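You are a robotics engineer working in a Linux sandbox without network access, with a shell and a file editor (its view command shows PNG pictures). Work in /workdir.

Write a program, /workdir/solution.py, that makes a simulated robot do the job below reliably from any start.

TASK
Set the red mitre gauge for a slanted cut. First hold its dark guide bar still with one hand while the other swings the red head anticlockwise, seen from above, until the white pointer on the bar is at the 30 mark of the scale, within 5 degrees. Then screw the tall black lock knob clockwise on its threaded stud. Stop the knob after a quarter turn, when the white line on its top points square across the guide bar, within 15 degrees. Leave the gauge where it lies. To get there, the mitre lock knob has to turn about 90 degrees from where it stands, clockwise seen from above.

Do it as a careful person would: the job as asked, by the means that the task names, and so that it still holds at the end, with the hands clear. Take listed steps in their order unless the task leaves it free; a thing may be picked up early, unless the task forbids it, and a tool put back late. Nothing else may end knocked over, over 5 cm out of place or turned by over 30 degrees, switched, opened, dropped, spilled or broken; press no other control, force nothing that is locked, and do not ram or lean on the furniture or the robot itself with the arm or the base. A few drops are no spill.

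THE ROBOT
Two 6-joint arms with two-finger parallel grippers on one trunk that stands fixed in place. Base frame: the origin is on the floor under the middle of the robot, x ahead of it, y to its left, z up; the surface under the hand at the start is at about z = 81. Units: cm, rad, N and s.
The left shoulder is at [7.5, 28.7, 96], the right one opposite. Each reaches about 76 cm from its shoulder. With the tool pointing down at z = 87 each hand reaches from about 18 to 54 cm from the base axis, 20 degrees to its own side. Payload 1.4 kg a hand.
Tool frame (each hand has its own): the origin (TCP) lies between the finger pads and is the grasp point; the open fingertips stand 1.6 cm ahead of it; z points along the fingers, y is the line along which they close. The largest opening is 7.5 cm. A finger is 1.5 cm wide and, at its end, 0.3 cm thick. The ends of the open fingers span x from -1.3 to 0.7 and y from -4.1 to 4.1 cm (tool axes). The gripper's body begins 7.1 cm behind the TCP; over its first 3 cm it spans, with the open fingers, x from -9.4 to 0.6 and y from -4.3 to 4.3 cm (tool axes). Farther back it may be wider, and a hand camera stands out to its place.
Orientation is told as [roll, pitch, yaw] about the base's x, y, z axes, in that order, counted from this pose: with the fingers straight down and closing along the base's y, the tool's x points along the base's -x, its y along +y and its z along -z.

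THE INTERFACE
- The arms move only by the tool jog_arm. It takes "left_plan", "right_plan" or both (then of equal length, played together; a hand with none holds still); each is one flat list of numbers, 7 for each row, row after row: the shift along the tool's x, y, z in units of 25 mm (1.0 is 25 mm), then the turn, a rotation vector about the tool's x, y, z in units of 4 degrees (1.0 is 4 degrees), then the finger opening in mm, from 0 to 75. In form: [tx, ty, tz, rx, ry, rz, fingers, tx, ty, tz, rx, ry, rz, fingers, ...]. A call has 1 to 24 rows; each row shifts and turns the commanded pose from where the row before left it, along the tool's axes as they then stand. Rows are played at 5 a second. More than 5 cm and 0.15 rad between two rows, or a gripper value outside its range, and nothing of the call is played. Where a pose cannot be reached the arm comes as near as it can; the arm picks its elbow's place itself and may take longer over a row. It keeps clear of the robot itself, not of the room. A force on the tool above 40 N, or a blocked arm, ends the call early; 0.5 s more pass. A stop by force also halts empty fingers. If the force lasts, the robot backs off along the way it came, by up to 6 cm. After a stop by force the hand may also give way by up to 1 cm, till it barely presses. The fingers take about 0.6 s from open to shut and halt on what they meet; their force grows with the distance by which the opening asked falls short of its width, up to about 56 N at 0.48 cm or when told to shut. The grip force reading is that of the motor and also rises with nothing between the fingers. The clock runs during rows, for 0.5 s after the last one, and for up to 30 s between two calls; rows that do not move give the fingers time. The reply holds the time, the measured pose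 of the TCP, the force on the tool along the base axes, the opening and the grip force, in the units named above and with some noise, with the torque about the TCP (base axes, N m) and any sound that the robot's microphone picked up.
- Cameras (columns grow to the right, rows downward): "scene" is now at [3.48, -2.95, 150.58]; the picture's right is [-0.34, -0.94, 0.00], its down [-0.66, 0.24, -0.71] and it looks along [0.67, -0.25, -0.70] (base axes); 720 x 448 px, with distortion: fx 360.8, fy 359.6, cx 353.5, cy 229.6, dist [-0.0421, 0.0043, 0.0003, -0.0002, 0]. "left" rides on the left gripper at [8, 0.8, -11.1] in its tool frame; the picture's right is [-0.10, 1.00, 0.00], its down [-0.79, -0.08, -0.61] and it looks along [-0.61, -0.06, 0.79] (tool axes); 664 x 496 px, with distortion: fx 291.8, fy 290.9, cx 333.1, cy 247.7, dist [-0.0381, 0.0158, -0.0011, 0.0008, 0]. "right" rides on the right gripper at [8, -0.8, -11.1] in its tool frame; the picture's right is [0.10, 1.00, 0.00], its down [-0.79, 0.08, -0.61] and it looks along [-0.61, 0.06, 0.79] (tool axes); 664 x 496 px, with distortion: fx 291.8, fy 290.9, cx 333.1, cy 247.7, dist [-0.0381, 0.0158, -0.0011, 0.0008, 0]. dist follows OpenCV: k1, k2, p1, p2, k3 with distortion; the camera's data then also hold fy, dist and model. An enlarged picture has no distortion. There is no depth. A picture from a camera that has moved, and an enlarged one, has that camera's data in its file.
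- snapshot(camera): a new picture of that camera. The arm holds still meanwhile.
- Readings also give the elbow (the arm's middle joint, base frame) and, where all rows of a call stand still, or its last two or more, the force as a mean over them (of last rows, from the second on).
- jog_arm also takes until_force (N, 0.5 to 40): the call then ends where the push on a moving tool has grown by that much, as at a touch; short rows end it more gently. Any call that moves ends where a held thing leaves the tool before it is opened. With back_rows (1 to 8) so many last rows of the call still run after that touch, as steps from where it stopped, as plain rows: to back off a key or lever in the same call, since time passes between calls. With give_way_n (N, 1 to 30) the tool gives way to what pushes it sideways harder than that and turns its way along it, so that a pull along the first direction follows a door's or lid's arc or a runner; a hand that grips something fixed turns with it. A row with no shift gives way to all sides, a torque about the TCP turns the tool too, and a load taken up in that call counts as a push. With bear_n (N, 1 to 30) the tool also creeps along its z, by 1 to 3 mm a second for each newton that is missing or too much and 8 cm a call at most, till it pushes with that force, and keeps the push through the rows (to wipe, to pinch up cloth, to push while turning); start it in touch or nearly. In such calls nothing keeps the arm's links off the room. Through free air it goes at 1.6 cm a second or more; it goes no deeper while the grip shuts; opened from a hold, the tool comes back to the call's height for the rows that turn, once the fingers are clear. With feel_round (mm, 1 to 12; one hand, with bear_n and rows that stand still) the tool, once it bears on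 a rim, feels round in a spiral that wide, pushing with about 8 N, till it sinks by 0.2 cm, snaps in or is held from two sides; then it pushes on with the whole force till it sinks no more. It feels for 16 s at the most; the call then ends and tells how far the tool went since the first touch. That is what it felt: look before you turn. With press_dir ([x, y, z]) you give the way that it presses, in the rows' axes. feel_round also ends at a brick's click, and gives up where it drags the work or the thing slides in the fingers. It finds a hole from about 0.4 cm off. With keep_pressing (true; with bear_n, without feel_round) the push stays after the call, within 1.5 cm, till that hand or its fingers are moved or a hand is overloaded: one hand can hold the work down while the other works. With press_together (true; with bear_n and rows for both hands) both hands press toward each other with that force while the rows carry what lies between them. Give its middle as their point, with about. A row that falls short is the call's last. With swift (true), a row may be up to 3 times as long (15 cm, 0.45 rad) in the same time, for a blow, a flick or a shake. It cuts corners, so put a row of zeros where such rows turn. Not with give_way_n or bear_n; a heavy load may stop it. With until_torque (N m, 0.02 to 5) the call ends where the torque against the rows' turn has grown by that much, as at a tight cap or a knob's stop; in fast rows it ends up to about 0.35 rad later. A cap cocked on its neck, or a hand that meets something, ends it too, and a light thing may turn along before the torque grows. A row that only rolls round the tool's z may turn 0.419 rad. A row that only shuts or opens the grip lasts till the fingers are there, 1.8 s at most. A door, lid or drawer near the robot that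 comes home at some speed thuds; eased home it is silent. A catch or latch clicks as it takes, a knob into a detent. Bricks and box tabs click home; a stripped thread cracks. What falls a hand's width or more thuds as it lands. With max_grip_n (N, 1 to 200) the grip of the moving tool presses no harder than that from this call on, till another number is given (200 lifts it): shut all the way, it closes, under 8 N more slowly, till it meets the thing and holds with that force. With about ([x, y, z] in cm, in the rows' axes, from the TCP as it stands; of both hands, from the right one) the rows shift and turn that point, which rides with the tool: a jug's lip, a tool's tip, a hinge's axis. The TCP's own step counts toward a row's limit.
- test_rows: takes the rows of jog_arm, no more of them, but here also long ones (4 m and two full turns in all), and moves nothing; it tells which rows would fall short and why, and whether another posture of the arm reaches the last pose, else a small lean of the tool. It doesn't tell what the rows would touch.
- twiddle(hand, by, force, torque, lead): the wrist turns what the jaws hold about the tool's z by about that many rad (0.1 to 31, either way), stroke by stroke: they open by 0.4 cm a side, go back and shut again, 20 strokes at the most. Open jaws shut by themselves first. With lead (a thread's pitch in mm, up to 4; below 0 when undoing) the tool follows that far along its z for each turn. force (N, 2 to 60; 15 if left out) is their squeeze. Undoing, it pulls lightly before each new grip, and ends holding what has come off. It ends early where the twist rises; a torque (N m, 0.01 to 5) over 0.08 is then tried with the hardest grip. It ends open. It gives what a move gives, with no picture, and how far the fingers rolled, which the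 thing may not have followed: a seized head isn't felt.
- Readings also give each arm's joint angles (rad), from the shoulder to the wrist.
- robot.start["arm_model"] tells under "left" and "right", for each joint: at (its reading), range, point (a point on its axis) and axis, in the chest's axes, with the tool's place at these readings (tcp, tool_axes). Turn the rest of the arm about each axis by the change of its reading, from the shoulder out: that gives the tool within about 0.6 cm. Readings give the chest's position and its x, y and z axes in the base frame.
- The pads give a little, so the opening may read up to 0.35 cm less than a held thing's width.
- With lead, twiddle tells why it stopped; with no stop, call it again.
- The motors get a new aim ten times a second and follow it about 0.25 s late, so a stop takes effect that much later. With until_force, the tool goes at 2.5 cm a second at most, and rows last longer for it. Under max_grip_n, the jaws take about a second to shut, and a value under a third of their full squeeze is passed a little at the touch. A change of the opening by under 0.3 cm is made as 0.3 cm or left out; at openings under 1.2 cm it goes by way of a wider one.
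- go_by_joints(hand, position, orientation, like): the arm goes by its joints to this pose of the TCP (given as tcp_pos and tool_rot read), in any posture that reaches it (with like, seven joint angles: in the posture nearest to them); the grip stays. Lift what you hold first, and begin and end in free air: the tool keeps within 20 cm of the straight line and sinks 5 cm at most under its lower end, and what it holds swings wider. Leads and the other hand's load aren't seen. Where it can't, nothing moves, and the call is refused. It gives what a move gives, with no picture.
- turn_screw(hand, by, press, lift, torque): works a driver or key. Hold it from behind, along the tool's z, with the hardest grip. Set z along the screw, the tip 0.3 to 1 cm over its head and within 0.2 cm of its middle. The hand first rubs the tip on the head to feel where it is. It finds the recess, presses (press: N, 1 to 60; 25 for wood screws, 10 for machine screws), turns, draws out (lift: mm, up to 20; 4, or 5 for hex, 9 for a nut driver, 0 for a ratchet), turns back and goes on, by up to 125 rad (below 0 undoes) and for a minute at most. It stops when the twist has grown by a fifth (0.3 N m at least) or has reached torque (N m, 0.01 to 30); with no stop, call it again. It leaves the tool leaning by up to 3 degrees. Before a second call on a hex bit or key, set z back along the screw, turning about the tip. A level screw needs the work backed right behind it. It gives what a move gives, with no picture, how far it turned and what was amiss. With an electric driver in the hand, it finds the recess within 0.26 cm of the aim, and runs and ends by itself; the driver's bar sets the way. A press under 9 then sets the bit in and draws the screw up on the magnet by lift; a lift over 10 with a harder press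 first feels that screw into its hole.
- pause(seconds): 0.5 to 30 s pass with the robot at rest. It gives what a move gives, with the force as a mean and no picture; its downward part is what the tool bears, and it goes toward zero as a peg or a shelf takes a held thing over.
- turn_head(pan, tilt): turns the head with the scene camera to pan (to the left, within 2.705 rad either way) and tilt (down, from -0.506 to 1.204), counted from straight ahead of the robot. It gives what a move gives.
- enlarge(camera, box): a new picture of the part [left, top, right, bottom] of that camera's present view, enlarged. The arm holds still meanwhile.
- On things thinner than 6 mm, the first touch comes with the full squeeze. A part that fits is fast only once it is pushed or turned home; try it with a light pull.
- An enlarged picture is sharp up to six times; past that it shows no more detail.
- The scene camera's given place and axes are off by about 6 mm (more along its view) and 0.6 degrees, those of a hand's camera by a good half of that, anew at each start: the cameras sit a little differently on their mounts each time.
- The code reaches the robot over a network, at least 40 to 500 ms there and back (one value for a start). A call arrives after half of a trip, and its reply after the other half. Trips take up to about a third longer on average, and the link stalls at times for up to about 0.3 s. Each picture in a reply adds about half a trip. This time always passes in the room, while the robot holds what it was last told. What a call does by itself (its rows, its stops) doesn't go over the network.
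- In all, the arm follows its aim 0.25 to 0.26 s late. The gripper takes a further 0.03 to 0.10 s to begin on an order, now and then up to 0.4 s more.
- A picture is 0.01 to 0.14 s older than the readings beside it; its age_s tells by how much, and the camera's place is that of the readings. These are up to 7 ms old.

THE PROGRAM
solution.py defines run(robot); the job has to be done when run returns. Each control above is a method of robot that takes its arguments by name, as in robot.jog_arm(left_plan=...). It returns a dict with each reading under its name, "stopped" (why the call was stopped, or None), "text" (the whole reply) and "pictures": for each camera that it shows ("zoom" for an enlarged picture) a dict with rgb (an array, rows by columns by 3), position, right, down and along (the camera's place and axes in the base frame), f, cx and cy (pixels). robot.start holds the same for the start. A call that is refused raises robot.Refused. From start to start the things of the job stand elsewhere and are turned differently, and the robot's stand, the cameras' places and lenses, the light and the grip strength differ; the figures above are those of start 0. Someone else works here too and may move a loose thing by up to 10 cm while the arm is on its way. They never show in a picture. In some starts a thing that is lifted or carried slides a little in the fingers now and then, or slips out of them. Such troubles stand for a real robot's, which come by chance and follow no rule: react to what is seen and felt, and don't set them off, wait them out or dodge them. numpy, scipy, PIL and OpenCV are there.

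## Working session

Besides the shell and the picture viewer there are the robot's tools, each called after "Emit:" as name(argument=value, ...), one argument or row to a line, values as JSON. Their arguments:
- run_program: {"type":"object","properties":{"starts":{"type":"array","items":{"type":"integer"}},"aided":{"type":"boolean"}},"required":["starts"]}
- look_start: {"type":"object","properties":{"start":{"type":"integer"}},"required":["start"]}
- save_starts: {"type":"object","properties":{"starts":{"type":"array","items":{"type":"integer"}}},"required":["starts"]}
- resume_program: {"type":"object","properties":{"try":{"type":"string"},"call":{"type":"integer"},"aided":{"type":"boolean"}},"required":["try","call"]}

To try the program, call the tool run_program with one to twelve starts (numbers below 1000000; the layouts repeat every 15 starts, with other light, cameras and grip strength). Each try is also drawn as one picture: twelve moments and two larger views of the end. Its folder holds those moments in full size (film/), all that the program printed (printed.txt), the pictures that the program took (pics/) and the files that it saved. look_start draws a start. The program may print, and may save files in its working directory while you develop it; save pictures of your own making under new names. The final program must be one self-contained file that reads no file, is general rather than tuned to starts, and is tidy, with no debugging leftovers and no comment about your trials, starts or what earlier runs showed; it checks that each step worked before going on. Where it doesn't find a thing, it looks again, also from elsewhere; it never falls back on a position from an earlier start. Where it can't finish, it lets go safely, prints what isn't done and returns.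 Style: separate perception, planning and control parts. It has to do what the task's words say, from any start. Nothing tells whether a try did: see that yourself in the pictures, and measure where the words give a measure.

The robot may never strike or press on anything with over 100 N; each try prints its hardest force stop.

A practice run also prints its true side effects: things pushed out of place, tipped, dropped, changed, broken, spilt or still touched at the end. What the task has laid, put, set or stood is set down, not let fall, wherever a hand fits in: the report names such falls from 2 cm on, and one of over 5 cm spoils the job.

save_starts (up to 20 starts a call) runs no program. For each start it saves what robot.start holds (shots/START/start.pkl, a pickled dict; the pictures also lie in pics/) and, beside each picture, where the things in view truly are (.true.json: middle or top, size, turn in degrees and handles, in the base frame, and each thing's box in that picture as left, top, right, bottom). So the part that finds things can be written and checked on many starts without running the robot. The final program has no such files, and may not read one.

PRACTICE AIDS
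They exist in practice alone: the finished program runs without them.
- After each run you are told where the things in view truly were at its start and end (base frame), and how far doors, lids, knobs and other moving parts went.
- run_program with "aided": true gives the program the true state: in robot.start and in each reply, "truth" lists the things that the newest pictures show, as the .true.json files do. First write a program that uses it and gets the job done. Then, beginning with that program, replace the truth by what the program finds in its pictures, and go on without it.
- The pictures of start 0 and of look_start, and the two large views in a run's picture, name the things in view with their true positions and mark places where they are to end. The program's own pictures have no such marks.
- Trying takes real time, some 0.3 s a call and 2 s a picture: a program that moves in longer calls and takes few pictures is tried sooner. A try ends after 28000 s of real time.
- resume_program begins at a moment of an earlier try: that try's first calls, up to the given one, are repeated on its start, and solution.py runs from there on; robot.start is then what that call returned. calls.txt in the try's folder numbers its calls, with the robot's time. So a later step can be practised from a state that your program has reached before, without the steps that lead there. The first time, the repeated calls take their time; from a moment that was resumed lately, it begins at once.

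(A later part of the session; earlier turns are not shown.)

```bash
cd /workdir && cat src/d_control.py; ls runs/019_start129 runs/019_start129/film runs/019_start129/pics | head -80; cat runs/019_start129/printed.txt
```

```text
# ======================================================================================
# Control
# ======================================================================================

class Setback(Exception):
    """A step did not go as planned, and may be tried again."""


class Unfinished(Exception):
    """The job cannot go on."""


class Rig:
    """The robot with its newest readings, and moves in terms of where the tools truly are."""
    FAST, SLOW = (2.5, 0.1), (0.5, 0.05)   # cm and rad in one row

    def __init__(self, robot):
        self.robot, self.readings = robot, robot.start
        self.arms = {hand: TrueArm(robot.start, hand) for hand in HANDS}
        self.aims = {hand: self.read_pose(hand) for hand in HANDS}
        self.trims = {hand: np.zeros(6) for hand in HANDS}
        self.grips = dict.fromkeys(HANDS, FULL_OPENING)
        cameras = {hand: camera_pose(robot.start["pictures"][hand]) for hand in HANDS}
        self.mounts = {hand: np.linalg.inv(self.read_pose(hand)) @ cameras[hand] for hand in HANDS}

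    def read_pose(self, hand):
        rotation = Rotation.from_euler("xyz", self.readings[hand + "_tool_rot"]).as_matrix()
        return pose_of(rotation @ FINGERS_DOWN, self.readings[hand + "_tcp_pos"])

    def joints(self, hand):
        """The joint angles, taken from the tool's pose where that agrees: it reads more finely."""
        read = np.array(self.readings[hand + "_joint angles"])[Arm.MOVING]
        solved = self.arms[hand].model.inverse(self.read_pose(hand))
        return solved if solved is not None and np.abs(solved - read).max() < 0.1 else read

    def tool(self, hand):
        return self.arms[hand].tool(self.joints(hand))

    def lag(self, hand):
        """How far the tool is held back from its aim, seen from above."""
        return np.linalg.norm((self.aims[hand] - self.read_pose(hand))[:2, 3])

    def gap(self, hand):
        return self.readings[hand + "_finger_gap"]

    def spheres(self, hand):
        return self.arms[hand].spheres(self.joints(hand), self.gap(hand))

    def picture(self, camera):
        return self.robot.snapshot(camera=camera)["pictures"][camera]

    def rows(self, hand, aims):
        plan = []
        for before, aim in zip([self.aims[hand], *aims], aims):
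            step = np.linalg.inv(before) @ aim
            shift, rotation = step[:3, 3] / 2.5, to_rotvec(step[:3, :3]) / (4 * DEG)
            plan += [*shift, *rotation, 10 * self.grips[hand]]
        return {hand + "_plan": [round(float(number), 5) for number in plan]}

    def play(self, hand, aims, **options):
        """Send poses, in terms of the readings, as rows."""
        for first in range(0, len(aims), 24):
            batch = aims[first:first + 24]
            self.readings = self.robot.jog_arm(**self.rows(hand, batch), **options)
            self.aims[hand] = batch[-1]
            short = self.readings.get(f"{hand} hand out of reach, approached as far as the arm can")
            if self.readings["stopped"] or short:
                self.aims[hand] = self.read_pose(hand)
                raise Setback(f"the {hand} arm stopped: {self.readings['stopped'] or short}")

    def follow(self, hand, waypoints, pace):
        """Go through joint angles, evenly in the joints and within the pace."""
        model = self.arms[hand].model
        joints = model.inverse(self.aims[hand])
        joints = self.joints(hand) if joints is None else joints
        aims = []
        for goal in np.array(waypoints) + self.trims[hand]:
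            poses = [model.forward(q)[0] for q in np.linspace(joints, goal, 9)]
            longest = max((apart(a, b) / pace).max() for a, b in zip(poses, poses[1:]))
            count = max(1, int(np.ceil(8 * longest)))
            aims += [model.forward(q)[0] for q in np.linspace(joints, goal, count + 1)[1:]]
            joints = goal
        self.play(hand, aims)

    def move(self, hand, poses, pace):
        """Bring the tool through true poses."""
        waypoints = [self.arms[hand].reach(pose) for pose in poses]
        if any(joints is None for joints in waypoints):
            raise Setback(f"the {hand} arm cannot reach its place")
        self.follow(hand, waypoints, pace)

    def settle(self, hand, poses, pace):
        """Move, then aim past the last pose by as much as the soft joints trail it."""
        self.move(hand, poses, pace)
        for _ in range(3):
            distance, angle = apart(poses[-1], self.tool(hand))
            if distance < 0.2 and angle < 1.5 * DEG:
                return
            trim = self.trims[hand] + 0.8 * (self.arms[hand].reach(poses[-1]) - self.joints(hand))
            self.trims[hand] = trim.clip(-0.04, 0.04)
            self.move(hand, poses[-1:], self.SLOW)

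    def set_grip(self, hand, opening, force=200):
        self.grips[hand] = opening
        self.play(hand, [self.aims[hand]] * 4, max_grip_n=force)


class Worker:
    """Does the job step by step, and keeps what is known of the gauge."""
    HEAD_POSES = [(0, 0.98), (-0.4, 0.9), (0.4, 0.9), (0, 1.2), (-0.8, 0.8), (0.8, 0.8), (0, 0.7)]

    def __init__(self, robot):
        self.robot, self.rig = robot, Rig(robot)
        self.gauge = self.planner = self.head_pose = self.box = None
        self.turned = 0.0   # how far the whole gauge has been turned to free its fence
        self.engaged = {}   # the grasp of each hand that is down at the gauge
        self.failed = []    # jobs that went wrong

    def rest_joints(self, hand):
        side = 1 if hand == "left" else -1
        rotation = turn(UP, 0.45 * side) @ turn([0, 1, 0], -0.5) @ FINGERS_DOWN
        return self.rig.arms[hand].model.inverse(pose_of(rotation, [28, 43 * side, 104]))

    def prepare(self):
        """Take the arms out of the head camera's view and check how the hand cameras sit."""
        rig = self.rig
        for hand in HANDS:
            rig.follow(hand, [self.rest_joints(hand)], Rig.FAST)
            pictures = [self.robot.start["pictures"][hand], rig.picture(hand)]
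            rig.mounts[hand] = true_mount(pictures, rig.mounts[hand])

    # ---- Looking

    def scene_view(self, picture):
        view = View(picture)
        for hand in HANDS:
            view.hide(self.rig.spheres(hand), 1.0)
        return view

    def close_view(self):
        return self.scene_view(self.robot.enlarge(camera="scene", box=self.box)["pictures"]["zoom"])

    def hand_view(self, hand):
        tool = self.rig.tool(hand)
        view = View(self.rig.picture(hand), tool @ self.rig.mounts[hand])
        view.hide(hand_spheres(tool, self.rig.gap(hand), camera=False), 0.2)
        view.hide(self.rig.spheres(other(hand)), 1.0)
        DUMP('hand', hand, self)
        return view

    def survey(self):
        """Find the gauge with the head camera and read both of its angles."""
        for pan, tilt in self.HEAD_POSES * 2:
            if self.head_pose != (pan, tilt):
                self.robot.turn_head(pan=pan, tilt=tilt)
                self.head_pose = (pan, tilt)
            overview = self.scene_view(self.rig.picture("scene"))
            for _, pivot, heading in search_heads(overview)[:2]:
                self.box = overview.box_round(pivot + 2 * UP, 16)
                gauge = read_gauge(self.close_view(), pivot, heading)
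                if gauge is None:
                    continue
                if self.gauge and gauge.shift_from(self.gauge) > 1.5:
                    self.failed.clear()
                self.gauge = gauge
                self.planner = Planner(self.rig.arms, find_clutter(overview, gauge), self.failed)
                return
        raise Unfinished("the gauge was not found")

    def sight(self, hand, find):
        """What a hand's camera tells of where the hand truly is beside the gauge, or None."""
        tool = self.rig.tool(hand)
        fit = find(self.hand_view(hand), self.gauge, tool[:3, 3])
        if fit is None:
            return None
        seen = self.gauge.pose @ np.linalg.inv(fit.gauge.pose) @ tool
        LOG('look', hand, seen[:3, 3] - tool[:3, 3], np.degrees(to_rotvec(seen[:3, :3] @ tool[:3, :3].T)), fit.matched, round(fit.share, 2), np.sqrt(np.diag(fit.covariance))[:3])
        noise = fit.covariance[:6, :6] + np.diag([0.05] * 3 + [0.003] * 3) ** 2
        return {"joints": self.rig.joints(hand), "seen": seen, "noise": noise}

    def lookouts(self, hand, poses):
        mount, other_arm = self.rig.mounts[hand], self.rig.spheres(other(hand))
        return self.planner.lookouts(hand, poses, self.gauge, mount, other_arm)

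    def calibrate(self, hand):
        """Learn an arm's errors from well above the gauge, before it goes any nearer."""
        for tries in range(6):
            lookouts = self.lookouts(hand, poses_over(self.gauge))
            if not lookouts:
                break
            self.travel(hand, lookouts[tries % len(lookouts)], FULL_OPENING)
            sighting = self.sight(hand, seek)
            self.withdraw(hand)
            if has_moved(self.close_view(), self.gauge):
                self.survey()
            elif sighting:
                self.rig.arms[hand].learn(**sighting)
                return
        raise Unfinished(f"the {hand} hand's camera gets no view of the gauge")

    def register(self, hand, find=locate):
        """Correct a calibrated arm by its camera. Tells whether that showed the gauge."""
        sighting = self.sight(hand, find)
        if sighting is None:
            self.check_place()
            return False
        distance, angle = apart(self.rig.tool(hand), sighting["seen"])
        if distance > 3 or angle > 8 * DEG:
            raise Setback("the gauge is not where it was")
        self.rig.arms[hand].learn(**sighting)
        return True

    def check_place(self):
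        if has_moved(self.close_view(), self.gauge):
            raise Setback("the gauge is not where it was")

    def look_at_swing(self, expected, sense):
        """The head's swing: the middle one of the cameras' readings, or of two the further."""
        guess = replace(self.gauge, swing=expected)
        fits = [read_swing(self.close_view(), guess, guess.pivot, 0.25)]
        for hand in HANDS:
            fits.append(read_swing(self.hand_view(hand), guess, self.rig.tool(hand)[:3, 3], 0.5))
        LOG('swing', np.degrees(expected).round(1), [fit and (np.degrees([fit.gauge.swing, fit.covariance[6, 6] ** 0.5]), fit.matched, round(fit.share, 2)) for fit in fits])
        swings = sorted(sense * fit.gauge.swing for fit in fits if fit)
        return sense * swings[len(swings) // 2] if swings else expected

    # ---- Moving

    def travel(self, hand, goal, opening):
        rig, path = self.rig, None
        if goal is not None:
            path = self.planner.path(hand, rig.joints(hand), goal, max(opening, rig.gap(hand)),
                                     self.gauge, rig.spheres(other(hand)))
        if path is None:
            raise Setback(f"there is no clear way for the {hand} arm")
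        rig.trims[hand], rig.grips[hand] = np.zeros(6), opening
        rig.follow(hand, path, Rig.FAST)

    def approach(self, job):
        """Bring a hand to just above its place, looking on the way."""
        rig, hand, grasp = self.rig, job.hand, job.grasp
        hover = grasp.off(self.gauge, HOVER)
        for lookout in self.lookouts(hand, poses_near(hover)) or [rig.arms[hand].reach(hover)]:
            self.travel(hand, lookout, grasp.opening)
            if not self.engaged:
                self.check_place()
            if self.register(hand, seek):
                break
        else:
            raise Setback(f"the {hand} hand's camera does not show the gauge")
        self.travel(hand, rig.arms[hand].reach(hover), grasp.opening)
        self.register(hand)
        self.engaged[hand] = grasp
        rig.move(hand, grasp.way(self.gauge, HOVER, 5), Rig.SLOW)
        self.register(hand)

    def withdraw(self, hand):
        """Let go, back away from the gauge and go to rest."""
        rig, grasp = self.rig, self.engaged.pop(hand, None)
        if grasp:
            if rig.grips[hand] != grasp.opening:
                rig.set_grip(hand, grasp.opening)
            part = rig.tool(hand) @ np.linalg.inv(grasp.pose)
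            poses = [part @ grasp.backed(back) for back in np.linspace(0, HOVER, 5)]
            way = [joints for joints in map(rig.arms[hand].reach, poses) if joints is not None]
            rig.trims[hand] = np.zeros(6)
            rig.follow(hand, way, Rig.SLOW)
        if np.abs(rig.joints(hand) - self.rest_joints(hand)).max() > 0.1:
            self.travel(hand, self.rest_joints(hand), rig.grips[hand])

    # ---- The steps

    def hold_bar(self, job):
        """Lower the fingertips till they touch; then grip the bar, or bear down on it."""
        rig, hand, grasp = self.rig, job.hand, job.grasp
        self.approach(job)
        rig.settle(hand, grasp.way(self.gauge, 5, 2.5), Rig.SLOW)
        SHOW('arrived', hand, self)
        level, sinking = grasp.on(self.gauge)[2, 3], False
        rig.move(hand, grasp.way(self.gauge, 2.5, 1), Rig.SLOW)
        for depth in np.arange(0.4, 3.0, 0.4):
            before = rig.tool(hand)[2, 3]
            rig.move(hand, [shifted(grasp.off(self.gauge, 1), -depth * UP)], Rig.SLOW)
            height = rig.tool(hand)[2, 3]
            SHOW(f'down {depth:.1f} height {height - level:.2f}', hand, self)
            if sinking and before - height < 0.12 and height - level < 0.6:
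                break
            sinking = sinking or before - height > 0.2
        else:
            raise Setback(f"the {hand} fingers did not come down at the bar")
        depth += -0.3 if grasp.width else 0.8
        rig.move(hand, [shifted(grasp.off(self.gauge, 1), -depth * UP)], Rig.SLOW)
        rig.set_grip(hand, 0)
        SHOW('shut', hand, self)
        self.check_hold(job)

    def check_hold(self, job):
        """Pinching fingers must have the part's width between them, pressing ones its height."""
        hand, grasp = job.hand, job.grasp
        sunk = 0 if grasp.width else grasp.on(self.gauge)[2, 3] - self.rig.tool(hand)[2, 3]
        if abs(self.rig.gap(hand) - grasp.width) > 0.45 or sunk > 0.45:
            raise Setback(f"the {hand} hand does not hold the {grasp.part}")

    def stroke(self, job, start, end):
        """Carry a hand round with its part, from one state of the gauge to another."""
        angle = abs(end.swing - start.swing) + abs(end.screw - start.screw)
        shares = np.linspace(0, 1, int(angle / (5 * DEG)) + 2)[1:]
        poses = [job.grasp.on(between(start, end, share)) for share in shares]
        self.rig.move(job.hand, poses, Rig.SLOW)

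    def swing_head(self, job, hold, goal):
        """Push the head round bit by bit, by as much as the cameras show is left."""
        sense = np.sign(goal.swing - self.gauge.swing)
        self.approach(job)
        self.rig.move(job.hand, job.grasp.way(self.gauge, 5, 0), Rig.SLOW)
        SHOW('arrived', job.hand, self)
        play = job.grasp.stand_off / job.grasp.pose[1, 3]
        aim = replace(self.gauge, swing=self.gauge.swing - play)
        while (left := sense * (goal.swing - self.gauge.swing)) > 0.7 * DEG:
            step = np.clip(left, 1.5 * DEG, max(3 * DEG, 0.85 * left))
            pushed, aim = aim, replace(aim, swing=aim.swing + sense * step)
            self.check_hold(hold)
            self.stroke(job, pushed, aim)
            SHOW('pushed', job.hand, self); SHOW('      ', hold.hand, self)
            before = self.gauge.swing
            expected = sense * max(sense * before, sense * aim.swing - 2 * DEG)
            self.gauge = replace(self.gauge, swing=self.look_at_swing(expected, sense))
            gained = sense * (self.gauge.swing - before)
            if gained < 0.3 * step and sense * (aim.swing - self.gauge.swing) > 12 * DEG:
                if self.rig.lag(job.hand) < 0.9:
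                    raise Setback("the fingers have missed the head")
                self.withdraw(job.hand)
                self.make_room(hold)
                return

    def make_room(self, hold):
        """Turn the held gauge on the spot, just far enough for a blocked fence to swing on."""
        if SWUNG.is_well_met(self.gauge):
            return
        angle = SWUNG.error(self.gauge) + np.sign(SWUNG.error(self.gauge)) * 3 * DEG
        self.turned += abs(angle)
        if self.turned > 22 * DEG:
            raise Unfinished("something stands in the way of the fence")
        print(f"The fence is blocked: turning the whole gauge by {abs(angle) / DEG:.0f} degrees.")
        self.check_hold(hold)
        hand = hold.hand
        motions = [about(self.gauge.pivot, turn(UP, -angle * k / 4)) for k in range(1, 5)]
        self.rig.trims[hand] = np.zeros(6)
        self.rig.move(hand, [motion @ self.rig.tool(hand) for motion in motions], Rig.SLOW)
        SHOW('turned', hand, self)
        self.gauge = self.gauge.moved(motions[-1])

    def screw_knob(self, job, hold, goal):
        """Grip the knob by two flats and turn it, a little further for the give of the hand."""
        self.approach(job)
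        self.rig.settle(job.hand, job.grasp.way(self.gauge, 5, 3), Rig.SLOW)
        self.rig.settle(job.hand, job.grasp.way(self.gauge, 3, 0), Rig.SLOW)
        SHOW('arrived', job.hand, self)
        self.rig.set_grip(job.hand, 0, force=30)
        SHOW('shut', job.hand, self)
        self.check_hold(job)
        if hold.grasp:
            self.check_hold(hold)
        further = np.sign(goal.screw - self.gauge.screw) * 4 * DEG
        self.stroke(job, self.gauge, replace(goal, screw=goal.screw + further))
        SHOW('screwed', job.hand, self); SHOW('       ', hold.hand, self)
        self.gauge = goal

    def attempt(self, goal, hold, work):
        """Hold the bar, turn the head or the knob by one stroke, and let go."""
        LOG('plan', work.grasp.part, np.degrees([goal.swing, goal.screw]), desc(hold), '|', desc(work), 'room', round(room_between(hold.spheres, work.spheres), 1))
        job = hold
        try:
            if hold.grasp:
                self.hold_bar(hold)
            job = work
            if work.grasp.part == "head":
                self.swing_head(work, hold, goal)
            else:
                self.screw_knob(work, hold, goal)
        except Setback as setback:
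            print(f"Starting the step again: {setback}.")
            self.failed.append(job)
        self.withdraw(work.hand)
        self.withdraw(hold.hand)

    def adjust(self, setting):
        """Work on a part until the head camera shows it well within its tolerance."""
        for _ in range(12):
            if setting.is_well_met(self.gauge):
                return
            step = self.planner.step(setting, self.gauge)
            if step is None:
                break
            self.attempt(*step)
            self.survey()
        if not setting.is_met(self.gauge):
            raise Unfinished(f"the hands could not bring the {setting.part} to its mark")

    def work(self):
        """Swing the head, then lock it. If it has slipped by then, unlock it and do both again."""
        self.prepare()
        self.survey()
        for hand in HANDS:
            self.calibrate(hand)
        self.adjust(SWUNG)
        self.adjust(LOCKED)
        if not SWUNG.is_met(self.gauge):
            for setting in (UNLOCKED, SWUNG, LOCKED):
                self.adjust(setting)

    def let_go(self):
        """Take both hands away, the one that holds the bar last."""
        holding = [hand for hand, grasp in self.engaged.items() if grasp.part == "bar"]
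        for hand in sorted(HANDS, key=holding.count) if self.gauge else ():
            try:
                self.withdraw(hand)
            except (Setback, self.robot.Refused) as trouble:
                print(f"The {hand} hand is not back at rest: {trouble}.")


def report(gauge):
    if gauge is None:
        print("Not done: neither the head nor the knob is set.")
        return
    for setting in (SWUNG, LOCKED):
        verdict = "Done" if setting.is_met(gauge) else "Not done"
        angle = setting.goal - setting.error(gauge)
        print(f"{verdict}: the {setting.part} is at {angle / DEG:.1f} degrees; "
              f"its mark is {setting.goal / DEG:.0f}.")


def run(robot):
    worker = Worker(robot)
    try:
        worker.work()
    except (Setback, Unfinished, robot.Refused) as trouble:
        print(f"Stopped: {trouble}.")
        worker.let_go()
    report(worker.gauge)
runs/019_start129:
calls.txt
dumps.pkl
film
film.png
log.txt
pics
printed.txt
solution.py

runs/019_start129/film:
00_0s.png
01_17s.png
02_36s.png
03_67s.png
04_103s.png
05_126s.png
06_164s.png
07_194s.png
08_234s.png
09_265s.png
10_310s.png
11_328s.png

runs/019_start129/pics:
000_left.json
000_left.png
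000_right.json
000_right.png
000_scene.json
000_scene.png
002_left.json
002_left.png
005_right.json
005_right.png
007_scene.json
007_scene.png
008_zoom.json
008_zoom.png
011_left.json
011_left.png
014_zoom.json
014_zoom.png
017_right.json
017_right.png
020_zoom.json
020_zoom.png
023_zoom.json
023_zoom.png
024_left.json
024_left.png
026_left.json
026_left.png
029_left.json
029_left.png
039_scene.json
039_scene.png
040_zoom.json
040_zoom.png
044_zoom.json
044_zoom.png
045_right.json
045_right.png
048_right.json
048_right.png
050_right.json
050_right.png
063_left.json
063_left.png
065_left.json
065_left.png
066_zoom.json
066_zoom.png
068_left.json
068_left.png
069_zoom.json
069_zoom.png
073_zoom.json
073_zoom.png
074_left.json
Starting the step again: the left arm stopped: stopped in row 1 (left hand): the arm was blocked (hand on the robot's body); the commanded pose is now the measured one.
Done: the head is at 31.3 degrees; its mark is 30.
Done: the knob is at 94.2 degrees; its mark is 90.
```

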